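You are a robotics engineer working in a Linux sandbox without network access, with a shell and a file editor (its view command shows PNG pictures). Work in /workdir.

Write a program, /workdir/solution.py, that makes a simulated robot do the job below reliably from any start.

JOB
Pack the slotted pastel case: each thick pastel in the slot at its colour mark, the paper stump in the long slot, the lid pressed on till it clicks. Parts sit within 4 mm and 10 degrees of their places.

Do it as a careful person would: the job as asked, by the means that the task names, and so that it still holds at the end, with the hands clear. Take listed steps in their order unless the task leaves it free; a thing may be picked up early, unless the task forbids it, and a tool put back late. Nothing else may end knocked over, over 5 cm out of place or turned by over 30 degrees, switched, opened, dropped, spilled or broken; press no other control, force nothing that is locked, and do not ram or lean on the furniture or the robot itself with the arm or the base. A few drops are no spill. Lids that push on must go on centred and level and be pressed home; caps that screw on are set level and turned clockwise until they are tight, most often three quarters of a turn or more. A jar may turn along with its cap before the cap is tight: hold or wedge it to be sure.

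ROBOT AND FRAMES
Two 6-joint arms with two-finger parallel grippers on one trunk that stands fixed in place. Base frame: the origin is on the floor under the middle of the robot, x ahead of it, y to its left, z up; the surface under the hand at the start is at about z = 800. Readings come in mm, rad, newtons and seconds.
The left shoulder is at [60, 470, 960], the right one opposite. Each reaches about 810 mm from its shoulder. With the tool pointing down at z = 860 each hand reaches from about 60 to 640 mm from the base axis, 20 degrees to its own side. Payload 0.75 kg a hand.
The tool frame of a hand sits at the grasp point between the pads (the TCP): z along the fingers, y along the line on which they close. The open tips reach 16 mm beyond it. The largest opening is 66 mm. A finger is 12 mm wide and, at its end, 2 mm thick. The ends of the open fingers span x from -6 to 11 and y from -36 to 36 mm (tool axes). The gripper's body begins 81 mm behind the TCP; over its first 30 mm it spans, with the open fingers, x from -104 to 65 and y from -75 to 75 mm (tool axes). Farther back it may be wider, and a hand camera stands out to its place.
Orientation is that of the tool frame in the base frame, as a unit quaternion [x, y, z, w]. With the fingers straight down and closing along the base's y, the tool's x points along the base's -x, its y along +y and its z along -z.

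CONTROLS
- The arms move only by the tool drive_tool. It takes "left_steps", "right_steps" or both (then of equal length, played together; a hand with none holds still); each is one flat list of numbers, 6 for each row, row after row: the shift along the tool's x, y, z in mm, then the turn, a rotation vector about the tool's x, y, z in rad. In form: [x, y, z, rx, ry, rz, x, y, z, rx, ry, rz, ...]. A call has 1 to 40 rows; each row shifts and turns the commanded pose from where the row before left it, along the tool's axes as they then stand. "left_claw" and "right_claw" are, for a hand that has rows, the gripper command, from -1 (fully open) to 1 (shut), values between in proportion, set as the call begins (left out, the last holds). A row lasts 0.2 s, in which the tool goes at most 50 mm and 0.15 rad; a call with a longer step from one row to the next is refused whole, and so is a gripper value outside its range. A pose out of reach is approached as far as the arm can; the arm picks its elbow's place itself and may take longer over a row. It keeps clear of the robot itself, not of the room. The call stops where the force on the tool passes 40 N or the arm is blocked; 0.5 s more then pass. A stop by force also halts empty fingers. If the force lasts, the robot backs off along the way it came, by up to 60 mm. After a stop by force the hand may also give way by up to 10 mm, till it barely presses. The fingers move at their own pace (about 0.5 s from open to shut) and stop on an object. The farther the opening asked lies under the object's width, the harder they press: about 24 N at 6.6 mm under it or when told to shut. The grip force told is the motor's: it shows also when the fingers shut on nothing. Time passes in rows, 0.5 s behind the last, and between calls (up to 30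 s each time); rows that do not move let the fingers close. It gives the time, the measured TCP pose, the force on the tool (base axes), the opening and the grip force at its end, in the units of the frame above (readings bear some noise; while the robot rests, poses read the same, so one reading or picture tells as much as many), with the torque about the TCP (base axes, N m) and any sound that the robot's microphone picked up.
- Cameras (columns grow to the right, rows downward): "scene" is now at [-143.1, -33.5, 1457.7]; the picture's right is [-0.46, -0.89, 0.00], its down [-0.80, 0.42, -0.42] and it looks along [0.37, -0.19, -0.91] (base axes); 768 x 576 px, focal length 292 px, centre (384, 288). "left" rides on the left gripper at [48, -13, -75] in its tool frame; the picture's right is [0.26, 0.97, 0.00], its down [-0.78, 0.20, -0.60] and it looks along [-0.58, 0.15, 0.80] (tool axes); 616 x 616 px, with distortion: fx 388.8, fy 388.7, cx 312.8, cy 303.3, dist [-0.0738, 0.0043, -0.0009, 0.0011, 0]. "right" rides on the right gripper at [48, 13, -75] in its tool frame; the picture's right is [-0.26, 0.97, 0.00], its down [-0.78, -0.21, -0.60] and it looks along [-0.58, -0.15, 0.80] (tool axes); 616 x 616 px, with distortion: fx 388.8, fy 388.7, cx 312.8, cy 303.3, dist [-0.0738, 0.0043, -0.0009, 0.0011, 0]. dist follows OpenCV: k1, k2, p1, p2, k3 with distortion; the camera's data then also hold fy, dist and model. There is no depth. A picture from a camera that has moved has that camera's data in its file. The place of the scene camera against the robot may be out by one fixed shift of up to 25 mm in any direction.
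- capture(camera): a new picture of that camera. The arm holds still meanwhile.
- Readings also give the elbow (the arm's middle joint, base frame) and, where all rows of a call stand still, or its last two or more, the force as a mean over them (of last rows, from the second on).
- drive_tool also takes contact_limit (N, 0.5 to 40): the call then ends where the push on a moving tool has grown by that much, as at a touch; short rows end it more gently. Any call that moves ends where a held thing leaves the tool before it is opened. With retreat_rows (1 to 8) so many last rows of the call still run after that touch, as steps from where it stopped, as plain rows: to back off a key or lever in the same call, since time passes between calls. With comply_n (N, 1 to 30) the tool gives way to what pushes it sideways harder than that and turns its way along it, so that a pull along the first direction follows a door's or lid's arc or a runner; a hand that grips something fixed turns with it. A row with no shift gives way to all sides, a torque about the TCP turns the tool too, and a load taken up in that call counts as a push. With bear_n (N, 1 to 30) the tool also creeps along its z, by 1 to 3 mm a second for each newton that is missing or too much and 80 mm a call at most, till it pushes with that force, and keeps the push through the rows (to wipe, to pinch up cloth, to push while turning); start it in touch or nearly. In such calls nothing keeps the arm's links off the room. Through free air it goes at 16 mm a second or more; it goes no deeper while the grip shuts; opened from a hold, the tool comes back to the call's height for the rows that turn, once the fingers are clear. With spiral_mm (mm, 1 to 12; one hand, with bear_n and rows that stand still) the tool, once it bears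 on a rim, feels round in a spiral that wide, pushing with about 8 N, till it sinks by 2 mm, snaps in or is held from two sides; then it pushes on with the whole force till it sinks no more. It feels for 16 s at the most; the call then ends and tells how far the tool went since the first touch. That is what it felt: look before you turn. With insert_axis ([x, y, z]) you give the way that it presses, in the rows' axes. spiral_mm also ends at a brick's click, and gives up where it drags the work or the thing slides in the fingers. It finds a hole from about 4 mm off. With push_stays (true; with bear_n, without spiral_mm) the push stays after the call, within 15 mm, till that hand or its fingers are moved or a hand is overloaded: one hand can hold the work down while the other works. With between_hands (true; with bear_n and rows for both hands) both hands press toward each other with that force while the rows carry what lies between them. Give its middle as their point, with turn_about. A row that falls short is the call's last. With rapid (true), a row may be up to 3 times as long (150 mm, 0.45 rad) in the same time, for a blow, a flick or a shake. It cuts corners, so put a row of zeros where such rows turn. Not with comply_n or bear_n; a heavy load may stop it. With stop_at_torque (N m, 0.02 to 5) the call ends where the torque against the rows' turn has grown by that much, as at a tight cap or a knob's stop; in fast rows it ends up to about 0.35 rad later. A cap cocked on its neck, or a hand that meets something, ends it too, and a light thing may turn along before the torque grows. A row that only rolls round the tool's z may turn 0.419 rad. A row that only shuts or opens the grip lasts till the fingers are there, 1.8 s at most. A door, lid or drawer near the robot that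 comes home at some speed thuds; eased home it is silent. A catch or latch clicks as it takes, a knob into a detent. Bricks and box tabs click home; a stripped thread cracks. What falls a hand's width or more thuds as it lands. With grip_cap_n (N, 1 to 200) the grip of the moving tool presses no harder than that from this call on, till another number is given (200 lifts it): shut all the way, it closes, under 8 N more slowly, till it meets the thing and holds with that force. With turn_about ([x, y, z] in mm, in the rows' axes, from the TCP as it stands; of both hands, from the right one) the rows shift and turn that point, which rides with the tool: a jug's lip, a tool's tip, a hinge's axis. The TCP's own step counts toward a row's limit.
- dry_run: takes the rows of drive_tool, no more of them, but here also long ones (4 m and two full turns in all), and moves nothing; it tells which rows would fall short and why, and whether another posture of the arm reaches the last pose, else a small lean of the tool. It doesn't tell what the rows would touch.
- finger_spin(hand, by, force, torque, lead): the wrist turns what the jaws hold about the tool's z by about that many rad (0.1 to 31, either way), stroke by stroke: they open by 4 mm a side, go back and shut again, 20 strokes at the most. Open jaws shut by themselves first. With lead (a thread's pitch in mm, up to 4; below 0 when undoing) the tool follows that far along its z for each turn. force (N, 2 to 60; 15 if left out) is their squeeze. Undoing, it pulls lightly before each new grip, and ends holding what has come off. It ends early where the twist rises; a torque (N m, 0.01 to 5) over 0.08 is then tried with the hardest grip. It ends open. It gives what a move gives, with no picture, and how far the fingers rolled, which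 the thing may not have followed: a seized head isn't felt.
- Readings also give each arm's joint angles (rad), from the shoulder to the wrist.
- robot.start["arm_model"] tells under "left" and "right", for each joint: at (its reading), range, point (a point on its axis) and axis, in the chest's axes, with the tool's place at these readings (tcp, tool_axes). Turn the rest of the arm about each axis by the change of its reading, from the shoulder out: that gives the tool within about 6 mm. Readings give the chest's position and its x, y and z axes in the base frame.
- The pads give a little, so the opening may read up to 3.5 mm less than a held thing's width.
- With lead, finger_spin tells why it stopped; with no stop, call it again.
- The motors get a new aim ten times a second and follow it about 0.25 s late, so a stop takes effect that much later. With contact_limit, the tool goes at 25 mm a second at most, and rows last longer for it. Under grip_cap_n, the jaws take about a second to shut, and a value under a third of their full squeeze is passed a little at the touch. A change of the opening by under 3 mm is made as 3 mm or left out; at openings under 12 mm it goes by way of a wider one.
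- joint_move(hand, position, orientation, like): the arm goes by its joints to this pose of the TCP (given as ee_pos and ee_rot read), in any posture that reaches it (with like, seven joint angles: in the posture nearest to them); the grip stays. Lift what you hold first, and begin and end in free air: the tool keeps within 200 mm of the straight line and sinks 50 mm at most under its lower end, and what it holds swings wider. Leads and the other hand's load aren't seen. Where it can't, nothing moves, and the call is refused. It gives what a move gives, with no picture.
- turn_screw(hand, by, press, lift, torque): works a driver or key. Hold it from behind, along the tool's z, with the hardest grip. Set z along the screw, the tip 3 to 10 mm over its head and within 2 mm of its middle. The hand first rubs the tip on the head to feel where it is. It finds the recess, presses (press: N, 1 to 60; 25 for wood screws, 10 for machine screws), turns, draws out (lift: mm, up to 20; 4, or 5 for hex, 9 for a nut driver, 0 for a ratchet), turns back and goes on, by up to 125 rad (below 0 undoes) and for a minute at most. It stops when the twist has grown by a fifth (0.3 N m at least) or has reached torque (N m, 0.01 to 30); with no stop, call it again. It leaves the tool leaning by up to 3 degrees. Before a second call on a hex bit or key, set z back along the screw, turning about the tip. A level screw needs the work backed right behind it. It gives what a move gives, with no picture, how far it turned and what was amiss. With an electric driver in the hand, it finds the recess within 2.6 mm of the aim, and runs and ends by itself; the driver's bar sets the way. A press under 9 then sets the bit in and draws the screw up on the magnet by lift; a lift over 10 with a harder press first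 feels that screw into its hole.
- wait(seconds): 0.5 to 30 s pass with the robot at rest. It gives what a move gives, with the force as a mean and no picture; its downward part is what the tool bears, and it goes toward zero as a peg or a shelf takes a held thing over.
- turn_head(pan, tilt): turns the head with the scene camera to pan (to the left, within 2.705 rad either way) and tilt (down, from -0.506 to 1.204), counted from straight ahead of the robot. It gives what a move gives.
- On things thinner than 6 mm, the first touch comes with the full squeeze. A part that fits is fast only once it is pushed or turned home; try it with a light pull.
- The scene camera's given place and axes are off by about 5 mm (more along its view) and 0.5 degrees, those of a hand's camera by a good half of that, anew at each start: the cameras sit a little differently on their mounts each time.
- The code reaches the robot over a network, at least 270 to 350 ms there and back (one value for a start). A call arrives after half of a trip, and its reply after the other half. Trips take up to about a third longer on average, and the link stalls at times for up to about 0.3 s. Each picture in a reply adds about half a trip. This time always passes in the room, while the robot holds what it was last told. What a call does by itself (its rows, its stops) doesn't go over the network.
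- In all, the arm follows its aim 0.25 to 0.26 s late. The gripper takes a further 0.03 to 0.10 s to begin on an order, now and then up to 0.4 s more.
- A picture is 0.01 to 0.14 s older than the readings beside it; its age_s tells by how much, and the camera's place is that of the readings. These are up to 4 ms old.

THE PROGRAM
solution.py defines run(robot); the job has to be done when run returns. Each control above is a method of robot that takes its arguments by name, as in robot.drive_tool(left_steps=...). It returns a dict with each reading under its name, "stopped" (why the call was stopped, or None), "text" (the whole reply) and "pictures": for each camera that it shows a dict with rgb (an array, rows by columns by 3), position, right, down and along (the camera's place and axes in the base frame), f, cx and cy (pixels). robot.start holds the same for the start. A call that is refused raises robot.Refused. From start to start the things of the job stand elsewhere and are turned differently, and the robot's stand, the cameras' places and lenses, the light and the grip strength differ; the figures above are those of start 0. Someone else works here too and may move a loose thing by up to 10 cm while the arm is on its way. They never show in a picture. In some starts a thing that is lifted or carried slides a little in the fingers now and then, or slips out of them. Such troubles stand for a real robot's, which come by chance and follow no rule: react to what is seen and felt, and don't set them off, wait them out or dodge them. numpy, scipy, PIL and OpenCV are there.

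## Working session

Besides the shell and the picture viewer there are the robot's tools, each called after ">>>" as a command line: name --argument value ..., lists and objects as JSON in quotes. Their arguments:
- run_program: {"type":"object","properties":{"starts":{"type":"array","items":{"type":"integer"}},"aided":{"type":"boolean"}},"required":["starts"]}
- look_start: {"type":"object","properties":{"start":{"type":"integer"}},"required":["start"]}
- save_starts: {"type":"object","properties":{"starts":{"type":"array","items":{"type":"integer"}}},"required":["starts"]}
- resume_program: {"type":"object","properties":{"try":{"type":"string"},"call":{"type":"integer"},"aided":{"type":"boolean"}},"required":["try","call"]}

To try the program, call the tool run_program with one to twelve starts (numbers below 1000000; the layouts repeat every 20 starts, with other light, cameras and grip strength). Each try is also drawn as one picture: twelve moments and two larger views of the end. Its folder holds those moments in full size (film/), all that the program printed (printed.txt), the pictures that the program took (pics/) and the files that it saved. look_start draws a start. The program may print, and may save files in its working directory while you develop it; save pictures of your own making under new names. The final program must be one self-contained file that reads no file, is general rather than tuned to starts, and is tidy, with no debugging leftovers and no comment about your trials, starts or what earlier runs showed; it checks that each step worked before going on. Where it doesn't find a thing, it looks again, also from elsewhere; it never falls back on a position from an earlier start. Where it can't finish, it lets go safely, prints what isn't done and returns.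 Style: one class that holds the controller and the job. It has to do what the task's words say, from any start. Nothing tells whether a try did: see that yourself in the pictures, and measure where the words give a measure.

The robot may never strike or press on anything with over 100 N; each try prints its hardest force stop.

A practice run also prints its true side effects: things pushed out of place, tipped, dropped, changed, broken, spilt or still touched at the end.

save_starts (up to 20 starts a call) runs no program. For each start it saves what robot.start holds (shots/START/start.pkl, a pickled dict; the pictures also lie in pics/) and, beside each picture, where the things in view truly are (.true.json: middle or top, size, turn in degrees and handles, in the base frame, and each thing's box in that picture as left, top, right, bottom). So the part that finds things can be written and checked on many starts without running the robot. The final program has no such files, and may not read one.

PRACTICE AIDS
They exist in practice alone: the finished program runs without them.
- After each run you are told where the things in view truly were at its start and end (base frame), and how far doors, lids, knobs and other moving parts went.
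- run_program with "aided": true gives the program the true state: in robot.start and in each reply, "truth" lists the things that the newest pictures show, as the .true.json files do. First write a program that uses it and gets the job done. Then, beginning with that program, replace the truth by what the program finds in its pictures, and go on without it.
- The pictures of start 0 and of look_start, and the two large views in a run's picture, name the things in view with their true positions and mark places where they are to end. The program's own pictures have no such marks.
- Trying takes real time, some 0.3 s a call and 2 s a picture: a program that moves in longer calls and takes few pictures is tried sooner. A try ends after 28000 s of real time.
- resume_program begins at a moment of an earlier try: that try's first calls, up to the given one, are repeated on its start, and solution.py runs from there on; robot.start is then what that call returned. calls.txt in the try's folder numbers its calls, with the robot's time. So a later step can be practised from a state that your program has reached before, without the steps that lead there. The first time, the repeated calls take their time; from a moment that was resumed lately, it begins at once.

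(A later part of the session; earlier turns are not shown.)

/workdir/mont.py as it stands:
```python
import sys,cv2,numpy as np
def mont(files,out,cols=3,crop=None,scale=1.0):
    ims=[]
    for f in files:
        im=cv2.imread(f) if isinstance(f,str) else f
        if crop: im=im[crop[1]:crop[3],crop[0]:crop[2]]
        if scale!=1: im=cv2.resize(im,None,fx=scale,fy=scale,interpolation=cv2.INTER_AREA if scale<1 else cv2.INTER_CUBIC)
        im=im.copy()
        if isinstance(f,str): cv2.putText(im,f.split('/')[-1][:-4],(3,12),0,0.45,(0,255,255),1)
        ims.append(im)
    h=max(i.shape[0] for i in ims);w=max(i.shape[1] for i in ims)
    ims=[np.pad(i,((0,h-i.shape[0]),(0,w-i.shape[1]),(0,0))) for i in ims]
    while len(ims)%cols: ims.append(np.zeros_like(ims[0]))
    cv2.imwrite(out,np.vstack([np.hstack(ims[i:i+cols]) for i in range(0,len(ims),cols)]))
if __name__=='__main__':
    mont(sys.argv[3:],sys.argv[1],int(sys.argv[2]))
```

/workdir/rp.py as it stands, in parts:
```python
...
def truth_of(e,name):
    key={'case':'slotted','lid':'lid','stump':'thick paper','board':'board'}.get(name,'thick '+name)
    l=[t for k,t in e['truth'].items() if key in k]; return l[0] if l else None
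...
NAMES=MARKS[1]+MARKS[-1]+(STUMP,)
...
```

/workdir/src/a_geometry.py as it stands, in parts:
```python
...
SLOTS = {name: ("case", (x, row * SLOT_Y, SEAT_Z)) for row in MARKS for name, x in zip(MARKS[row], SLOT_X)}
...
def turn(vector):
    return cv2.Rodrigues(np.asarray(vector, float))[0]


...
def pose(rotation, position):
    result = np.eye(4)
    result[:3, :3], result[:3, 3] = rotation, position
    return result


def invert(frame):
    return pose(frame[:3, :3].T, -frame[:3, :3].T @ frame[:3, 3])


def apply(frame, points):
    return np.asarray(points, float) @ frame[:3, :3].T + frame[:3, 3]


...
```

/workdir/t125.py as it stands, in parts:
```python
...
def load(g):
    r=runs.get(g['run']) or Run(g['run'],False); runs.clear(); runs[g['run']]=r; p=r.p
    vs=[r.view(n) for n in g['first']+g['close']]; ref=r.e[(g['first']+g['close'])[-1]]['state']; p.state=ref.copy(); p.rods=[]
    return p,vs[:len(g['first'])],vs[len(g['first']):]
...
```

```bash
cd /workdir && for d in runs/021_*; do echo == $d; cut -c1-170 $d/events.txt | grep -i "inject\|setback\|slid\|stop\|slide" | head -14; done
```

```text
== runs/021_start270
[87 t642] INJECT black 9.0
[123 t879] INJECT cream 9.0
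[177 t1357] INJECT stump 9.0
[181 t1370] slid right [-4.2 -0.2  0.1] 2 3
[222 t1601] slide black 2.75
[223 t1640] slide pink 2.25
[224 t1662] slide brown -2.0
== runs/021_start273
[78 t524] INJECT black 9.0
[111 t725] INJECT cream 9.0
[143 t896] slid right [-7.  -0.3 -0. ] 2 3
[164 t1060] slid right [ 2.6 -0.1  0.2] 0 3
[199 t1355] INJECT stump 9.0
[235 t1540] slide grey 2.25
[236 t1566] slide black -3.0
[237 t1584] slide orange -2.0
[246 t1628] slide brown -2.0
== runs/021_start275
[41 t181] slid left [ 1.2 -0.   0.8] 0 3
[44 t193] slid left [ 3.4 -0.4 -1.7] -3 3
[49 t227] slid right [2.4 0.4 1.1] 0 3
[87 t535] INJECT black 9.0
[123 t774] INJECT cream 9.0
[126 t783] slid right [ 1.5 -0.4  0.8] 0 3
[202 t1400] INJECT stump 9.0
[233 t1580] slide teal 3.0
[234 t1622] slide blue 3.25
[235 t1640] slide yellow 2.5
[236 t1660] slide orange -2.75
== runs/021_start277
[81 t581] INJECT black 9.0
[89 t636] INJECT cream 9.0
[179 t1330] INJECT stump 9.0
== runs/021_start281
[84 t604] INJECT black 9.0
[117 t780] slid right [ 1.1 -0.  -0.3] -1 3
[121 t822] INJECT cream 9.0
[156 t1063] slid left [-3.8 -0.1 -0.8] 0 3
[207 t1504] INJECT stump 9.0
[238 t1667] slide grey -2.0
[239 t1706] slide teal -2.0
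[240 t1726] slide yellow 2.25
[241 t1750] slide pink -2.5
== runs/021_start286
[91 t607] INJECT black 9.0
[95 t619] slid right [3.3 0.2 0.6] 1 3
[99 t658] INJECT cream 9.0
[189 t1344] INJECT stump 9.0
[220 t1490] slide yellow -2.5
```

```bash
cd /workdir && cat t51.py && cat t106.py && cat final.sh && cat src/y_dev.py
```

```text
from rp import *
import sys
for name in sys.argv[1:]:
    try: r=Run(name)
    except Exception as e: print(name,'--'); continue
    es=[e for e in r.log if e['truth'] and len([x for x in e['rods'] if x.get('packed')])>=12 or (e['truth'] and e['tag'] and e['tag'][0]=='inspect')]
    if not es: print(name,'no truth'); continue
    e=es[-1]; b=truth_of(e,'case'); yaw=np.radians(b['yaw'])
    if np.cos(yaw-e['state'][26])<0: yaw+=np.pi
    M=invert(pose(turn(yaw*Z),[*b['centre'][:2],800]))
    print(name,' '.join(f"{n[:2]}{(apply(M,truth_of(e,n)['centre'])-SLOTS[n][1])[1]:+.1f}/{truth_of(e,n)['centre'][2]-817:.0f}" for n in NAMES))
    print('   ',truth_of(e,STUMP))
"""Rectified top view of the open case just before the lid is taken, for runs without a log."""
from rp import *
import sys,glob
from multiprocessing import Pool
def fit_case(f):
    pic=loadpic(f); v=make_view(pic,camera_pose(pic)); c=v.camera; aim=c[:3,3]+c[:3,2]*(810-c[2,3])/c[2,2]
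    best=None
    for _,x,y,yaw in match_plan(v,'case',np.r_[aim[:2],800.],(140,140),count=2):
        F=pose(turn(yaw*Z),[x,y,800])
        fit=fit_edges(v,case_edges,lambda a:invert(F@twist(a))@c,np.zeros(6),np.diag(np.square((12,12,12,.06,.06,.08))),(30,20,12,8,5,3))
        if label_runs_right(v,fit.camera) and (best is None or fit.count>best.count): best=fit
    return v,best
def job(d):
    fs=sorted(glob.glob(d+'/pics/*right.png'),key=lambda f:int(os.path.basename(f).split('_')[0]))
    for f in fs[::-1][14:24]:
        v,fit=fit_case(f)
        if fit and fit.sides==4 and fit.count>.7*fit.shown: break
    v.camera=fit.camera; k=2.2
    im=top_view(v,np.eye(4),SEAT_Z+3,(140,78),1/k)[0][::-1,:,::-1].clip(0,255).astype(np.uint8).copy()
    for n in NAMES:
        x,y,_=SLOTS[n][1]; h=half_length(n)
        for s in(-1,1): cv2.line(im,(int((x+140-13)*k),int((78-y-s*h)*k)),(int((x+140-9)*k),int((78-y-s*h)*k)),(0,255,0),1)
    cv2.putText(im,d[-3:]+' '+os.path.basename(f)[:4],(5,14),0,.5,(0,255,255),2); return im
ds=sorted(glob.glob(f'runs/{sys.argv[1]}_*'))
with Pool(2) as p: ims=p.map(job,ds,1)
ims+=[0*ims[0]]*(-len(ims)%3)
cv2.imwrite('pics/m.png',np.vstack([np.hstack(ims[i:i+3]) for i in range(0,len(ims),3)]))
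cat src/a_*.py src/b_*.py src/c_*.py src/d_*.py src/e_*.py src/z_final.py > ${1:-solution.py}

# ======== development only
import pickle, time, traceback
np.set_printoptions(suppress=True, linewidth=200, precision=1)
def plain(r): return {k:v for k,v in vars(r).items()}
class Dev(PastelPacker):
    def __init__(s, robot):
        s.log=[]; s.events=[]; s.tag=None; s.settles=[]; s.npic=0; s.ncall=0; s.truth={}; s.t0=time.process_time()
        cap=robot.capture; drv=robot.drive_tool
        class R:
            start=robot.start; Refused=robot.Refused
            def capture(_, camera):
                r=cap(camera=camera); s.npic+=1; s.note_truth(r); return r
            def drive_tool(_, **k):
                r=drv(**k); s.note_truth(r); s.ncall+=1
                if r['stopped']: print('!!',s.npic,r['stopped'][:110])
                if r.get('heard'): s.ev('heard',r['heard'])
                return r
            def __getattr__(_, n): return getattr(robot,n)
        s.note_truth(robot.start)
        super().__init__(R())
    def ev(s,*a): s.events.append(f"[{s.npic} t{s.reading['clock']:.0f}] "+' '.join(str(x) for x in a))
    def note_truth(s,r):
        for t in r.get('truth',[]): s.truth[t['name']]=t
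    def look(s,hand,*names,**kw):
        import sys
        stack=[]; f=sys._getframe(1)
        while f and f.f_code.co_name!='run': stack.append(f.f_code.co_name); f=f.f_back
        kind=[k for k in ('slide','examine','check_slot','survey','inspect','confirm','locate','aim_at','aim_at_held','measure_grip','measure_lid','case_under_lid','take_lid','fetch_lid','shift_by_ends','transfer') if k in stack]
        kind=[k for k in stack if k in kind][:1]; tag=({'aim_at':'aim','aim_at_held':'pass','measure_grip':'grip','transfer':'seat'}.get(kind[0],kind[0]),) if kind else None
        if tag and tag[0] in('aim','pass','grip','seat'): tag+=(s.now,)
        v=super().look(hand,*names,**kw); v.n=s.npic
        s.log.append(dict(n=s.npic,hand=hand,camera=v.camera,tool=v.tool,joints=v.joints,opening=v.opening,state=s.state.copy(),spread=s.spread.copy(),truth=dict(s.truth),clock=s.reading['clock'],names=names,fits=list(v.fits),grips={h:s.arms[h].grip and plain(s.arms[h].grip) for h in HANDS},rods=[plain(r) for r in s.rods],tag=tag,tools={h:s.tool(h) for h in HANDS},widths={h:s.opening(h) for h in HANDS}))
        return v
    def accept(s,view,name,fit):
        old=s.state[STATE[name]].copy(); super().accept(view,name,fit); d=(s.state[STATE[name]]-old)*[1,1,57.3]
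        if s.far_limit<1e9 and abs(d).max()>2: s.ev('moved',name,d,fit.count,fit.shown)
    def transfer(s,rod,place): s.now=rod.name; s.ev('transfer',rod.name,place[0]); super().transfer(rod,place)
    def examine(s,rod):
        a=(rod.name,rod.centre,round(likeness_as(rod,rod.name),2)); super().examine(rod); s.ev('examine',*a,'->',round(likeness_as(rod,a[0]),2),round(merit(rod,a[0]),1),(rod.marks*100).round(),None if rod.tone is None else (rod.tone*100).round())
    def take_stock(s,yaw):
        super().take_stock(yaw); s.ev('stock',len(s.rods),[(r.name,round(float(r.likeness),2),round(float(colour_misfit(r.tone,r.name)),1)) for r in s.rods if not r.packed and hasattr(r,'likeness') and (r.likeness<.42 or colour_misfit(r.tone,r.name)>2.5)],len(s.packed()))
    def close_views(s,hand,point): s.cv=point; return super().close_views(hand,point)
    def set_fingers(s,hand,opening,**k):
        super().set_fingers(hand,opening,**k)
        if (opening==0 and not s.holding(hand)) or (opening>0 and abs(s.opening(hand)-opening)>3): s.ev('fingers',hand,opening,s.opening(hand))
    def shift_by_ends(s,rod): s.ev('by ends',rod.name); super().shift_by_ends(rod)
    def plan(s,rod,place):
        a,b=super().plan(rod,place); s.events[-1]+=f' {a.hand[0]}{b.hand[0]} lift {a.lift:.1f} {b.lift:.1f} pitch {np.degrees(a.pitch):.0f} {np.degrees(b.pitch):.0f}'; return a,b
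    def check_slot(s,hand,views,name,expected):
        n=s.npic; r=super().check_slot(hand,views,name,expected)
        if s.npic>n: s.ev('slot doubt',name,s.last_over,r and r.packed)
        return r
    def aim_at(s,hand,rod):
        d=super().aim_at(hand,rod)
        if d is None or d>3: s.ev('aim',rod.name,d and round(d))
        return d
    def measure_grip(s,hand,*names):
        n=s.npic; g=s.arms[hand].grip; v=super().measure_grip(hand,*names); h=s.arms[hand].grip; d=h.centre-g.centre; t=np.degrees(np.cross(g.axis,h.axis)[1])
        if abs(d).max()>3 or abs(t)>6 or s.npic>n+1: s.ev('slid',hand,d,round(t),s.npic-n)
        return v
    def measure_lid(s):
        g=s.arms['right'].grip; super().measure_lid(); h=s.arms['right'].grip; s.ev('lid',h.centre-g.centre,np.degrees(np.cross(g.axis,h.axis)))
    def press_lid(s,shift):
        z=lambda: apply(s.tool('right'),s.arms['right'].grip.centre)-apply(s.lid_place('case'),LID_GRIP_Z*Z)
        a=z(); r=super().press_lid(shift); s.ev('press',shift,a,z(),s.reading['right_wrist_force']); return r
    def fit_at_slot(s,views,name):
        r=super().fit_at_slot(views,name); s.last_over=getattr(s,'last_over',[])[-1:]+[r and (round(float(r.overhang),1),round(float(likeness_as(r,name)),2))]; return r
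    def fit_fingers(s,v):
        r=super().fit_fingers(v)
        if not r: s.ev('fingers unclear',v.hand)
        return r
    def inspect(s,yaw=0.0):
        super().inspect(yaw); s.ev('offsets',' '.join(f'{r.name[:3]}{getattr(r,"offset",99):+.1f}' for r in s.rods))
    def slide(s,rod):
        s.ev('slide',rod.name,rod.offset); super().slide(rod)
    def recover(s): s.ev('recover',s.opening('left'),s.opening('right')); super().recover()
    def save(s):
        pickle.dump((s.log,{k:v for k,v in s.robot.start.items() if k!='pictures'},s.settles),open('log.pkl','wb')); open('events.txt','w').write('\n'.join(s.events)+'\n')
        print('cpu',round(time.process_time()-s.t0),'pics',s.npic,'clock',round(s.reading['clock']))
```

```bash
cd /workdir && cat > t131.py <<'EOF'
from rp import *
for d in sorted(glob.glob(f'runs/{sys.argv[1]}_*')):
    log=pickle.load(open(d+'/log.pkl','rb'))[0]
    e=[e for e in log if e['truth'] and e['tag'] and e['tag'][0] in('inspect','take_lid','check_slot')][-1]
    b=truth_of(e,'case'); yaw=np.radians(b['yaw'])
    if np.cos(yaw-e['state'][26])<0: yaw+=np.pi
    M=invert(pose(turn(yaw*Z),[*b['centre'][:2],800]))
    o={n:apply(M,truth_of(e,n)['centre'])-SLOTS[n][1] for n in NAMES}
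    print(d[5:],'worst %.1f'%max(np.linalg.norm(v) for v in o.values()),' '.join(f"{n[:2]}{v[0]:+.0f},{v[1]:+.1f},{v[2]:.0f}" for n,v in o.items()))
EOF
python t131.py 021
```

```text
021_start270 worst 3.1 wh-1,-2.1,0 gr+1,+0.6,0 te-3,-0.5,0 bl+1,-0.6,0 pu-3,+0.4,0 bl-1,-0.1,1 cr-2,+0.3,0 ye+0,-1.0,0 pi-0,-0.7,0 or+1,-2.2,0 re-0,+2.1,0 br-1,+1.4,1 st-0,+0.1,0
021_start273 worst 3.5 wh-1,-1.7,0 gr-0,+0.3,0 te-0,-1.8,0 bl-0,+2.0,0 pu+2,+2.0,0 bl-0,+1.8,0 cr-0,-0.7,0 ye+1,-0.8,0 pi-3,-2.1,0 or+1,+1.0,0 re+2,+1.9,1 br+0,+0.7,1 st+0,+0.7,0
021_start275 worst 2.9 wh+2,-1.3,0 gr+1,+0.5,0 te+1,+0.7,0 bl-2,+0.7,0 pu-0,+0.5,0 bl+1,-0.4,0 cr+3,+1.4,0 ye-3,+0.9,0 pi-0,-1.5,0 or+1,+0.5,0 re+3,+0.5,1 br-1,+0.8,0 st-1,+0.1,0
021_start277 worst 3.1 wh+1,+0.5,0 gr+1,-1.5,0 te+1,-0.5,0 bl-1,-1.8,0 pu+1,-0.5,0 bl+0,-0.6,0 cr+1,-0.3,0 ye-1,-1.6,0 pi-0,+1.6,0 or+0,+1.7,0 re+3,+0.0,1 br+0,-1.3,1 st-1,-2.1,0
021_start281 worst 3.6 wh-2,-2.3,0 gr-0,-0.2,0 te-1,-0.9,0 bl+1,+0.1,0 pu-2,-0.4,0 bl-1,-0.2,0 cr+2,-2.2,0 ye-1,-0.6,0 pi+1,+0.5,0 or-2,-1.0,0 re-3,+2.3,0 br+2,+2.0,1 st+1,-0.3,0
021_start286 worst 3.0 wh+0,+0.8,0 gr+1,-0.5,0 te+0,+2.3,0 bl+1,-0.0,0 pu+0,+0.8,0 bl+0,-2.5,0 cr-0,+2.8,0 ye-1,+0.5,0 pi-1,+0.3,0 or+1,+1.0,0 re+2,+1.7,1 br-1,-1.5,1 st+1,-2.8,0
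```

```bash
cd /workdir && ./final.sh && python -c "import solution" && awk 'length>120{print FILENAME": "FNR}' solution.py; wc -l solution.py; python -m pyflakes solution.py 2>&1 | head; grep -n "^class \|open(\|pickle\|truth" solution.py; cat src/a_geometry.py
```

```text
1956 solution.py
python3.13: No module named pyflakes
97:class Setback(Exception):
806:class PastelPacker:
1894:        self.lower_and_open(hand)
1896:    def lower_and_open(self, hand):
1917:                    self.lower_and_open(hand)
"""Pack the slotted pastel case: twelve pastels, the paper stump, then the lid.

The arms' readings are off by degrees, so each hand calibrates itself: edge models of the case,
the board, the lid and the fingers are fitted to its pictures, and a Kalman filter keeps the joint
offsets, the camera mounts and the places of these things.  Pastels and the stump ("rods") are found
by their outlines and told apart by their colours.  Lengths are in mm, angles in rad.
"""
from itertools import product
from types import SimpleNamespace

import cv2
import numpy as np
from scipy.ndimage import gaussian_filter1d
from scipy.optimize import linear_sum_assignment
from scipy.spatial.transform import Rotation

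HANDS = ("left", "right")
SIDE = {"left": 1, "right": -1}
OTHER = {"left": "right", "right": "left"}
X, Y, Z = np.eye(3)

# The robot.
JOINTS = [0, 1, 3, 4, 5, 6]
FRICTION = np.array([1.9, 10.7, 6.3, 2.2, 3.5, 2.0]) / 1000   # a little under each joint's dead band
FINGERS_DOWN = np.diag([-1.0, 1.0, -1.0])
FULL_OPENING = 66.0
TIP = np.array([3.1, 0.0, 17.0])       # middle between the finger ends, in the tool frame
TIP_HALF_WIDTH, TIP_THICKNESS = 4.9, 1.5
WIDENING, THICKENING = 0.21, 0.425     # growth of a finger per mm back from its end
BODY = np.array(list(product((-104, 65), (-75, 75), (-81, -111))), float)
EASY_STRETCH, MAX_STRETCH = 584.0, 598.0   # shoulder to wrist
OUT_OF_VIEW = np.array([50.0, 0.0, 125.0])  # from its parking place, for a hand to hide nothing from the scene camera

# The things, each in its own frame: x along its long side, z up from the table.
TABLE_Z = 800.0
CASE_HALF, LIP_HALF, CASE_INNER = (137.0, 75.5), (130.9, 69.2), (128.3, 66.5)
FOOT_Z, SHOULDER_Z, LIP_Z, FOAM_Z, LABEL_Z = 3.5, 15.6, 21.0, 16.0, 16.6
LABEL_X, LABEL_HALF = (-123.8, 88.0), 14.1
MARK_HALF, MARK_Y = 14.55, (5.8, 13.3)
SLOT_X, SLOT_Y, LONG_SLOT_X, SEAT_Z = 36.0 * np.arange(-3, 3), 40.0, 108.0, 17.0
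BOARD_HALF, BOARD_Z, RIB_Z, GROOVE_Z = (140.0, 75.0), 6.0, 10.0, 14.0
GROOVE_X = np.array([-119.5, -78.0, -39.0, 0.0, 39.0, 78.0, 117.0])
LID_Z, LID_SEAT_Z, HANDLE_HALF, HANDLE_Z = 20.0, 17.0, (34.6, 7.45), 43.0
PASTEL_HALF, STUMP_HALF, RADIUS, ROUNDING = 22.6, 64.0, 8.1, 2.5
STUMP_BODY, STUMP_APEX = 38.0, 66.0
PASTEL_PLAY, STUMP_PLAY = 3.1, 2.3     # either way along their slots
OFF_CENTRE = 1.9                       # a rod farther than this from its slot's middle is moved there

# Where a thing has to be for the arm that works on it: middle and half sizes.
REACH = {"board": ((430, 210), (200, 280)), "case": ((430, -100), (200, 280)), "lid": ((430, -420), (200, 240))}

# The colour marks as printed on the case's label, row by row from its pale end.
MARKS = {1: ("white", "grey", "teal", "blue", "purple", "black"),
         -1: ("cream", "yellow", "pink", "orange", "red", "brown")}
STUMP = "stump"
NAMES = MARKS[1] + MARKS[-1] + (STUMP,)
PALE = ("white", "grey", "cream")

# Places where a rod can lie along y: the thing, and the rod's middle in its frame.
SLOTS = {name: ("case", (x, row * SLOT_Y, SEAT_Z)) for row in MARKS for name, x in zip(MARKS[row], SLOT_X)}
SLOTS[STUMP] = ("case", (LONG_SLOT_X, 0.0, SEAT_Z))
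GROOVES = [("board", (x, y, GROOVE_Z)) for x in GROOVE_X for y in (-37.0, 37.0, 0.0)]

# Colours as lightness and two hues (see `tones`), each against the board's.
TONES = {"white": (0.19, -0.04, -0.19), "grey": (-0.15, -0.03, -0.17), "teal": (-0.55, -1.38, -0.06),
         "blue": (-0.64, -0.6, -1.14), "purple": (-0.69, 0.66, -1.17), "black": (-1.15, 0.05, -0.09),
         "cream": (0.09, 0.01, 0.05), "yellow": (-0.25, 0.09, 1.3), "pink": (-0.09, 0.5, -0.21),
         "orange": (-0.52, 0.85, 0.91), "red": (-0.86, 1.7, 0.1), "brown": (-1.03, 0.68, 0.37),
         STUMP: (-0.15, 0.03, -0.11)}
FOAM_TONE, LAMP_HUE = (-0.45, 0.03, -0.07), (0.07, 0.25)
SURE = 0.42                            # an outline so like a rod's needs no second look
BOARD_SAMPLES = np.array(list(product(np.arange(-134, 135, 4), np.arange(-70, 71, 4), [BOARD_Z])))
FOAM_SAMPLES = np.array([(rib + x, row * y, FOAM_Z) for rib, x, row, y
                         in product(SLOT_X + 18, (-3, 0, 3), MARKS, np.arange(22, 59, 4))])

# Handling the rods.
GRIP_FORCE, SLIDE_FORCE = 14.0, 8.0
GRIP_DEPTH = 5.0                       # the open fingers pass a rod's axis by this much at most
PASS_X, PASS_HEIGHT, PASS_ROLL, PASS_OFFSET, PASS_DEPTH = 420.0, 62.0, 0.96, 11.5, 7.0
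STUMP_GRIP = -23.0                     # held so far off its middle, the stump shows the camera its near point
HOVER, CARRY_HEIGHT = 35.0, 60.0
PICK_CLEARANCE, SLIDE_CLEARANCE, DROP_CLEARANCE = 1.5, 1.2, 2.2   # under the finger ends
PITCHES = np.radians((0, -15, 10, 20, 28, 35, 41))
SINK = 2.5                             # half shut, the fingers go this much deeper
SMALL_SLIDE, SIDESTEP = 2.5, (-7.0, 0.0, 4.0)   # a greater slide in the fingers is looked at again, from aside
ATTEMPTS, CENTRINGS = 12, 4
LID_HAND, LID_GRIP_Z, LID_LIFT = "right", 32.0, 22.0

# Where each unknown stands in the filter's state.
STATE = {"left": np.arange(0, 12), "right": np.arange(12, 24), "case": np.arange(24, 27),
         "board": np.arange(27, 30), "lid": np.arange(30, 33), "table": np.arange(33, 34)}
ARM_SPREAD = [0.015, 0.02, 0.015, 0.03, 0.03, 0.08, 3.0, 3.0, 5.0, 0.003, 0.003, 0.003]
ARM_DRIFT = [0.0003] * 6 + [0.0] * 6
PLAY = [0.35] * 3 + [0.002] * 3        # what the offsets leave unexplained in one picture


class Setback(Exception):
    """A step has not worked; the robot has to look round again."""


# ---------------------------------------------------------------- geometry

def turn(vector):
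    return cv2.Rodrigues(np.asarray(vector, float))[0]


def turn_vector(rotation):
    return Rotation.from_matrix(rotation).as_rotvec()


def unit(vectors):
    return vectors / np.maximum(np.linalg.norm(vectors, axis=-1, keepdims=True), 1e-9)


def pose(rotation, position):
    result = np.eye(4)
    result[:3, :3], result[:3, 3] = rotation, position
    return result


def invert(frame):
    return pose(frame[:3, :3].T, -frame[:3, :3].T @ frame[:3, 3])


def apply(frame, points):
    return np.asarray(points, float) @ frame[:3, :3].T + frame[:3, 3]


def shifted(frame, shift):
    return pose(frame[:3, :3], frame[:3, 3] + shift)


def twist(six):
    return pose(turn(six[3:]), six[:3])


def untwist(frame):
    return np.r_[frame[:3, 3], turn_vector(frame[:3, :3])]


def pose_error(goal, actual):
    """Shift and turn, in base axes, that lead from one pose to another."""
    return np.r_[goal[:3, 3] - actual[:3, 3], turn_vector(goal[:3, :3] @ actual[:3, :3].T)]


def advanced(frame, change):
    return pose(turn(change[3:]) @ frame[:3, :3], frame[:3, 3] + change[:3])


def heading(axis):
    return np.arctan2(axis[1], axis[0])


def frame_along(axis):
    """Axes with x along the given one and y level."""
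    across = unit(np.cross(Z, axis))
    return np.c_[axis, across, np.cross(axis, across)]


def grip_axes(axis, pitch=0.0, roll=0.0):
    """Tool axes that close across an axis; the fingers lean along it by pitch, round it by roll."""
    return frame_along(axis) @ turn(roll * X) @ turn(-pitch * Y) @ FINGERS_DOWN


def make_grip(offset, pitch, depth=GRIP_DEPTH):
    """A rod's middle and axis in the tool frame when it is held off its middle by leaning fingers."""
    axis, down = np.array([[-np.cos(pitch), 0, np.sin(pitch)], [np.sin(pitch), 0, np.cos(pitch)]])
    return SimpleNamespace(centre=TIP - depth * down - offset * axis, axis=axis)


def tool_for(grip, centre, axis, roll=0.0):
    """The tool pose that has a gripped rod lie with this middle and axis."""
    axes = frame_along(axis) @ turn(roll * X) @ frame_along(grip.axis @ FINGERS_DOWN).T @ FINGERS_DOWN
    return pose(axes, centre - axes @ grip.centre)


def facing_left(frame):
    """A thing's frame, turned half round if need be so that its x points to the robot's left."""
    return frame if frame[1, 0] > 0 else frame @ pose(turn(np.pi * Z), 0)


def tool_on_lid(grip, lid):
    """The tool pose that has the lid, gripped by its handle, lie in this frame."""
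    return tool_for(grip, apply(lid, LID_GRIP_Z * Z), lid[:3, 0], np.arcsin(lid[2, 1]))


def backed(tool, distance):
    return shifted(tool, -distance * tool[:3, 2])


def claw(opening):
    return float(np.clip(1 - 2 * opening / FULL_OPENING, -1, 1))


# ---------------------------------------------------------------- pictures

def camera_pose(picture):
    axes = np.array([picture["right"], picture["down"], picture["along"]], float).T
    return pose(Rotation.from_matrix(axes).as_matrix(), picture["position"])


def project(picture, points):
    """Pixels of points given in the camera's frame."""
    depth = np.maximum(points[..., 2], 1.0)
    x, y = points[..., 0] / depth, points[..., 1] / depth
    k1, k2, p1, p2, _ = picture.get("dist", [0] * 5)
    r2 = np.minimum(x * x + y * y, 2.5)
    gain = 1 + k1 * r2 + k2 * r2 * r2
    column = picture["f"] * (x * gain + 2 * p1 * x * y + p2 * (r2 + 2 * x * x)) + picture["cx"]
    row = picture.get("fy", picture["f"]) * (y * gain + p1 * (r2 + 2 * y * y) + 2 * p2 * x * y)
    return np.stack([column, row + picture["cy"]], -1)


def sample(image, pixels):
    """Bilinear values of an image at an array of pixels with two leading dimensions."""
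    return cv2.remap(image, np.clip(pixels, -9, 9999).astype(np.float32), None, cv2.INTER_LINEAR)


def tones(rgb):
    """Lightness and two hues on a log scale, on which shadows change little but the lightness."""
    red, green, blue = np.moveaxis(np.log(np.asarray(rgb, np.float32) + 12), -1, 0)
    return np.stack([(red + green + blue) / 3, 1.5 * (red - green), 1.5 * (green - blue)], -1)


def make_view(picture, camera, hand=None):
    """A picture with what the fits need: smoothed colours, edge channels, a map of unhidden pixels."""
    rgb = cv2.GaussianBlur(picture["rgb"].astype(np.float32), (0, 0), 0.7)
    channels = np.dstack([rgb[..., 0] - 0.7 * rgb[..., 2], rgb.mean(2), rgb.min(2), 50 * np.log(rgb.mean(2) + 15)])
    clear = np.pad(np.ones(np.subtract(rgb.shape[:2], 6), np.float32), 3)
    return SimpleNamespace(picture=picture, camera=camera, hand=hand, rgb=rgb, channels=channels, clear=clear,
                           tones=tones(rgb), palette=None)


def hide(view, points, margin=5):
    """Mark as hidden what lies behind the hull of points given in the camera's frame."""
    hull = cv2.convexHull(project(view.picture, points).astype(np.int32))
    cv2.fillConvexPoly(view.clear, hull, 0)
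    cv2.polylines(view.clear, [hull], True, 0, 2 * margin)


def finger_points(side, opening, backs):
    """Corners of a finger's cross-sections at some distances from its end, in the tool frame."""
    return TIP + np.array([[end * (TIP_HALF_WIDTH + WIDENING * back),
                            side * (opening / 2 + outer * (TIP_THICKNESS + THICKENING * back)), -back]
                           for back, end, outer in product(backs, (-1, 1), (0, 1))])


def carriage_points(side, opening):
    return np.array([[x, side * (opening / 2 + y), z] for x, y, z in product((-12, 25), (4, 70), (-30, -55))])


def top_view(view, frame, height, half, scale):
    """The plane at a height in a frame, seen from above (columns along x, rows along y), and what shows of it."""
    xs, ys = (np.arange(-h, h + scale / 2, scale) for h in half)
    points = apply(invert(view.camera) @ frame, np.dstack([*np.meshgrid(xs, ys), np.full((len(ys), len(xs)), height)]))
    pixels = project(view.picture, points)
    blur = 0.4 * scale * view.picture["f"] / abs(view.camera[2, 3] - frame[2, 3])
    rgb = cv2.GaussianBlur(view.rgb, (0, 0), blur) if blur > 0.9 else view.rgb
    return sample(rgb, pixels), ((sample(view.clear, pixels) > 0.99) & (points[..., 2] > 1)).astype(np.float32)


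# ---------------------------------------------------------------- edge models

WOOD, BRIGHT, WHITE, DIM = range(4)


def edge_model(segments):
    """Points along segments (start, end, direction from light to dark, channel, spacing)."""
    parts = []
    for start, end, darker, channel, spacing in segments:
        start, run = np.asarray(start, float), np.subtract(end, start)
        count = max(1, round(np.linalg.norm(run) / spacing))
        points = start + np.outer((np.arange(count) + 0.5) / count, run)
        parts.append(np.c_[points, np.tile(np.r_[unit(run), darker, channel], (count, 1))])
    table = np.vstack(parts)
    return SimpleNamespace(points=table[:, :3], along=table[:, 3:6], darker=table[:, 6:9],
                           channel=table[:, 9].astype(int))


def box_outline(eye, half, foot, top, channel, spacing=5.0, inward=False):
    """A box's outline from an eye: the foot of the sides that face it, the top of the others."""
    segments = []
    for (axis, run), side in product(((0, 1), (1, 0)), (-1, 1)):
        outward = side * np.eye(3)[axis]
        middle = outward * half[axis] + Z * (foot if side * eye[axis] > half[axis] else top)
        reach = np.eye(3)[run] * (half[run] - 3)
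        segments.append((middle - reach, middle + reach, -outward if inward else outward, channel, spacing))
    return segments


def case_edges(eye):
    def spread(segment):
        return (segment[0] - eye) @ segment[2] / (eye[2] - segment[0][2])

    segments = [max(pair, key=spread) for pair in zip(box_outline(eye, CASE_HALF, FOOT_Z, SHOULDER_Z, WOOD),
                                                      box_outline(eye, LIP_HALF, LIP_Z, LIP_Z, WOOD))]
    label = LABEL_Z * Z
    for x, side in product(SLOT_X[:5] + 18, (-1, 1)):
        rib = label + [x, side * LABEL_HALF, 0]
        segments.append((rib - 4 * X, rib + 4 * X, side * Y, BRIGHT, 2))
    for x, side, half in ((LABEL_X[0], -1, 11), (LABEL_X[1], 1, 3)):
        segments.append((label + [x, -half, 0], label + [x, half, 0], side * X, BRIGHT, 2))
    for column, row in ((2, 1), (3, 1), (4, 1), (5, 1), (3, -1), (4, -1), (5, -1)):
        mark = label + SLOT_X[column] * X
        segments.append((mark + [-12, row * MARK_Y[0], 0], mark + [12, row * MARK_Y[0], 0], row * Y, WHITE, 4))
        for side in (-1, 1) if column < 5 else (-1,):
            end = mark + side * MARK_HALF * X
            segments.append((end + 7 * row * Y, end + 12 * row * Y, -side * X, WHITE, 1.25))
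    return edge_model(segments)


def board_edges(eye):
    return edge_model(box_outline(eye, BOARD_HALF, 0, BOARD_Z, DIM))


def lid_edges(eye):
    return edge_model(box_outline(eye, CASE_HALF, 0, LID_Z - 1, WOOD)
                      + box_outline(eye, HANDLE_HALF, LID_Z, HANDLE_Z, BRIGHT, 3, inward=True))


def held_lid_edges(eye):
    """From so near, the handle shows both its foot and its rounded top."""
    segments = box_outline(eye, CASE_HALF, 0, LID_Z - 1, WOOD)
    for foot in (LID_Z, HANDLE_Z - 1.5):
        handle = box_outline(eye, HANDLE_HALF, foot, HANDLE_Z - 0.6, BRIGHT, 1.0, inward=True)
        segments += handle[:2] + [(*side[:-1], 4.0) for side in handle[2:]]
    return edge_model(segments)


def finger_edges(_):
    segments = []
    for side in (-1, 1):
        end = TIP + side * FULL_OPENING / 2 * Y
        segments.append((end - 4 * X, end + 4 * X, -Z, BRIGHT, 1.3))
        far, near = end - TIP_HALF_WIDTH * X, end + [TIP_HALF_WIDTH, side * TIP_THICKNESS, 0]
        for corner, run, darker in ((far, np.array([-WIDENING, 0, -1]), X),
                                    (near, np.array([WIDENING, side * THICKENING, -1]), -X - side * Y)):
            segments.append((corner + 2 * run, corner + 30 * run, darker, BRIGHT, 2))
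    return edge_model(segments)


EDGES = {"case": case_edges, "board": board_edges, "lid": lid_edges}


def find_edges(view, camera, model, reach, clear):
    """Look across each model point for its edge: which points show, their pixels, normals and offsets."""
    local = invert(camera)
    points = apply(local, model.points)
    pixels = project(view.picture, points)
    shown = np.flatnonzero((points[:, 2] > 10) & (sample(clear, pixels[None])[0] > 0.99))
    if not len(shown):
        return shown, pixels[:0], pixels[:0], np.zeros(0), np.zeros(0, bool)
    points, pixels = points[shown], pixels[shown]
    along, darker = (project(view.picture, points + 0.1 * direction[shown] @ local[:3, :3].T) - pixels
                     for direction in (model.along, model.darker))
    along = unit(along)
    normal = along[:, ::-1] * [-1, 1]
    normal *= np.where((darker * normal).sum(1) < 0, -1, 1)[:, None]
    steps = np.arange(-reach - 1, reach + 1.1, 0.5)
    line = pixels[:, None] + steps[:, None] * normal[:, None]
    profile = sum(sample(view.channels, line + side * along[:, None]) for side in (-1, 0, 1)) / 3
    rows = np.arange(len(shown))
    profile = profile[rows, :, model.channel[shown]]
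    fall = (profile[:, :-2] - profile[:, 2:]) * np.exp(-0.25 * (steps[1:-1] / reach) ** 2)
    fall *= sample(clear, line)[:, 1:-1] > 0.99
    peak = np.clip(fall.argmax(1), 1, fall.shape[1] - 2)
    before, best, after = (fall[rows, peak + k] for k in (-1, 0, 1))
    offset = steps[1:-1][peak] + 0.25 * np.clip((before - after) / np.minimum(before - 2 * best + after, -1e-6), -2, 2)
    return shown, pixels, normal, offset, best > 4


def fit_edges(view, edges_of, camera_of, prior, spread, reaches, start=None, clear=None, near=180.0):
    """Fit the unknowns that place the camera in a model's frame, from their prior and its covariance.

    Nearer than `near`, the model's own faults outweigh the picture's grain.
    """
    value, weight = np.array(prior if start is None else start, float), np.linalg.inv(spread)
    probes = np.diag(np.minimum(0.1 * np.sqrt(np.diag(spread)), 1e-3))
    clear = view.clear if clear is None else clear
    for reach in reaches:
        camera = camera_of(value)
        model = edges_of(camera[:3, 3])
        shown, pixels, normal, offset, found = find_edges(view, camera, model, reach, clear)
        points = model.points[shown]
        slopes = np.stack([((project(view.picture, apply(invert(camera_of(value + probe)), points)) - pixels)
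                            * normal).sum(1) / probe.sum() for probe in probes], 1)
        step = np.zeros(len(value))
        slack = np.maximum(1, near / apply(invert(camera), points)[:, 2])
        for scale in np.array([0.5, 0.3, 0.2, 0.15, 0.15]) * reach:
            trust = found / (slack ** 2 + ((offset - slopes @ step) / max(scale, 0.5)) ** 2) / max(1.0, reach / 4) ** 2
            information = weight + slopes.T @ (slopes * trust[:, None])
            step = np.linalg.solve(information, slopes.T @ (offset * trust) + weight @ (prior - value))
        value = value + step
    agree = found & (abs(offset - slopes @ step) < 1.3 * slack)
    outline, marks = np.isin(model.channel[shown], (WOOD, DIM)), model.channel[shown] == WHITE
    groups = [kind & (model.darker[shown] @ way > 0.7) for kind in (outline, marks) for way in (X, -X, Y, -Y)]
    sides = np.array([group.sum() >= 7 for group in groups])
    return SimpleNamespace(value=value, spread=np.linalg.inv(information), camera=camera_of(value),
                           shown=len(shown), count=int(agree.sum()),
                           share=min((agree[group].mean() for group, seen in zip(groups, sides) if seen), default=0.0),
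                           corner=sides[:2].any() and sides[2:4].any(), sides=sides[:4].sum(),
                           surprise=float((value - prior) @ weight @ (value - prior)))


def fit_held_lid(view, camera, lid):
    """The lid's frame in the tool's: about where it was, unless its edges clearly show that it has slid."""
    def moved(value):
        return lid @ pose(np.eye(3), LID_GRIP_Z * Z) @ twist(value) @ pose(np.eye(3), -LID_GRIP_Z * Z)

    def fit(doubt, reaches, start=None):
        return fit_edges(view, held_lid_edges, lambda value: invert(moved(value)) @ camera, np.zeros(6),
                         np.diag(np.square(doubt)), reaches, start)

    fits = [fit((1, 0.4, 0.7, 0.004, 0.008, 0.004), (8, 5, 3))]
    fits += [fit((6, 0.6, 3, 0.01, 0.05, 0.01), (20, 12, 8, 5, 3), (slide, 0, 0, 0, tilt, 0))
             for slide, tilt in product((0, -5, 5, -10, 10), (0, -0.06, 0.06))]
    best = max(fits, key=lambda fit: fit.count - 0.3 * fit.surprise + 11 * (fit is fits[0]))
    return moved(best.value) if best.count > (0.35 if best is fits[0] else 0.55) * best.shown else None


def label_runs_right(view, camera):
    """Whether the case, seen by a camera placed in its frame, has its pale marks at the end where they belong."""
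    pale = np.array(list(product(SLOT_X[:3], (-9.5, 9.5), [LABEL_Z])))[:, None] + np.outer((-8, 0, 8), X)
    pixels = project(view.picture, apply(invert(camera), np.stack([pale, pale * [-1, 1, 1]]).reshape(2, -1, 3)))
    shown, (first, last) = (sample(view.clear, pixels) > 0.99).all(0), sample(view.tones, pixels)[..., 0]
    return shown.sum() >= 4 and np.median((first - last)[shown]) > 0.1


def plan_of(name, scale):
    """A rough picture of a thing on the dark table, from above, and the area that counts."""
    xs = np.arange(-180, 180 + scale / 2, scale)
    x, y = np.meshgrid(xs, xs)

    def inside(half, middle=(0, 0)):
        return (abs(x - middle[0]) < half[0]) & (abs(y - middle[1]) < half[1])

    plan = np.zeros((*x.shape, 3), np.float32) + np.float32([45, 38, 30])
    plan[inside(CASE_HALF)] = (225, 215, 180) if name == "board" else (215, 155, 85)
    if name == "board":
        for groove, row in product(GROOVE_X[1:], (-37, 37)):
            plan[inside((9, PASTEL_HALF), (groove, row))] = (150, 130, 105)
    if name == "lid":
        plan[inside(HANDLE_HALF)] = (105, 65, 45)
    if name == "case":
        plan[inside(CASE_INNER)] = (100, 95, 78)
        plan[inside((np.ptp(LABEL_X) / 2, LABEL_HALF), (np.mean(LABEL_X), 0))] = (240, 232, 210)
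        plan[inside((54, LABEL_HALF), (36, 0)) & (abs(y) > MARK_Y[0])] = (140, 105, 110)
    return plan_channels(plan, name), inside(np.add(CASE_HALF, 14)).astype(np.float32)


def plan_channels(rgb, name):
    """What plans are matched by: light and warmth, for the pale board mostly its contrast with the table."""
    light, warmth = rgb.mean(2) / 255, (rgb[..., 0] - rgb[..., 2]) / 255
    if name == "board":
        light, warmth = 0.5 * np.log(2 * light + 0.2), 0.1 * warmth / (light + 0.1)
    return cv2.GaussianBlur(np.dstack([light, warmth]), (0, 0), 0.7)


def match_plan(view, name, middle, half, count=3, scale=4.0):
    """Best places (score, x, y, yaw) of a thing in a view, by correlation with its plan."""
    image, seen = top_view(view, pose(np.eye(3), middle), 12.0, np.add(half, 180), scale)
    image = plan_channels(image, name) * seen[..., None]
    plan, area = plan_of(name, scale)
    planes, squares, centre = cv2.split(image), (image * image).sum(2), (len(area) - 1) / 2

    def correlate(picture, pattern):
        return cv2.matchTemplate(picture, pattern, cv2.TM_CCORR)

    places = []
    for yaw in np.radians(np.arange(-180, 180 if name == "case" else 0, 6)):
        spin = cv2.getRotationMatrix2D((centre, centre), -np.degrees(yaw), 1)
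        mask = cv2.warpAffine(area, spin, area.shape)
        pattern = cv2.warpAffine(plan, spin, area.shape)
        total = np.maximum(correlate(seen, mask), 1)
        both = correlate(image, pattern * mask[..., None])
        own, theirs = correlate(squares, mask), correlate(seen, (pattern * pattern).sum(2) * mask)
        for plane, colour in zip(planes, cv2.split(pattern)):
            a, b = correlate(plane, mask), correlate(seen, colour * mask)
            both, own, theirs = both - a * b / total, own - a * a / total, theirs - b * b / total
        score = both / np.sqrt(np.maximum(own, 0.003 * total) * np.maximum(theirs, 0.003 * total))
        score *= np.minimum(1, total / area.sum() / 0.7) ** 0.5
        for _ in range(2):
            _, peak, _, spot = cv2.minMaxLoc(score)
            places.append((peak, *(middle[:2] - half + scale * np.array(spot)), yaw))
            cv2.circle(score, spot, round(28 / scale), -1, -1)
    best = []
    for place in sorted(places, reverse=True):
        if all(np.hypot(*np.subtract(place, kept)[1:3]) > 25 or np.cos(place[3] - kept[3]) < 0.95 for kept in best):
            best.append(place)
    return best[:count]


def fit_fallen_lid(view, near):
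    """The frame of the lid near a point, where it may lie flat, on the case or leaning against it."""
    fits, rests = [], ((0, 0), (LIP_Z, 0), (12, -0.1), (12, 0.1), (18, -0.14), (18, 0.14))
    spread = np.diag(np.square((10, 10, 8, 0.04, 0.06, 0.08)))
    for (_, x, y, yaw), (height, tilt) in product(match_plan(view, "lid", near, (120, 120)), rests):
        lid = facing_left(pose(turn(yaw * Z), [x, y, near[2] - LID_Z]))
        fit = fit_edges(view, lid_edges, lambda value: invert(lid @ twist(value)) @ view.camera,
                        [0, 0, height, 0, tilt, 0], spread, (24, 16, 10, 6, 4, 3))
        if fit.count > max(70, 0.65 * fit.shown) and fit.sides >= 3:
            fits.append((fit.count, lid @ twist(fit.value)))
    return max(fits, key=lambda fit: fit[0], default=(0, None))[1]
```

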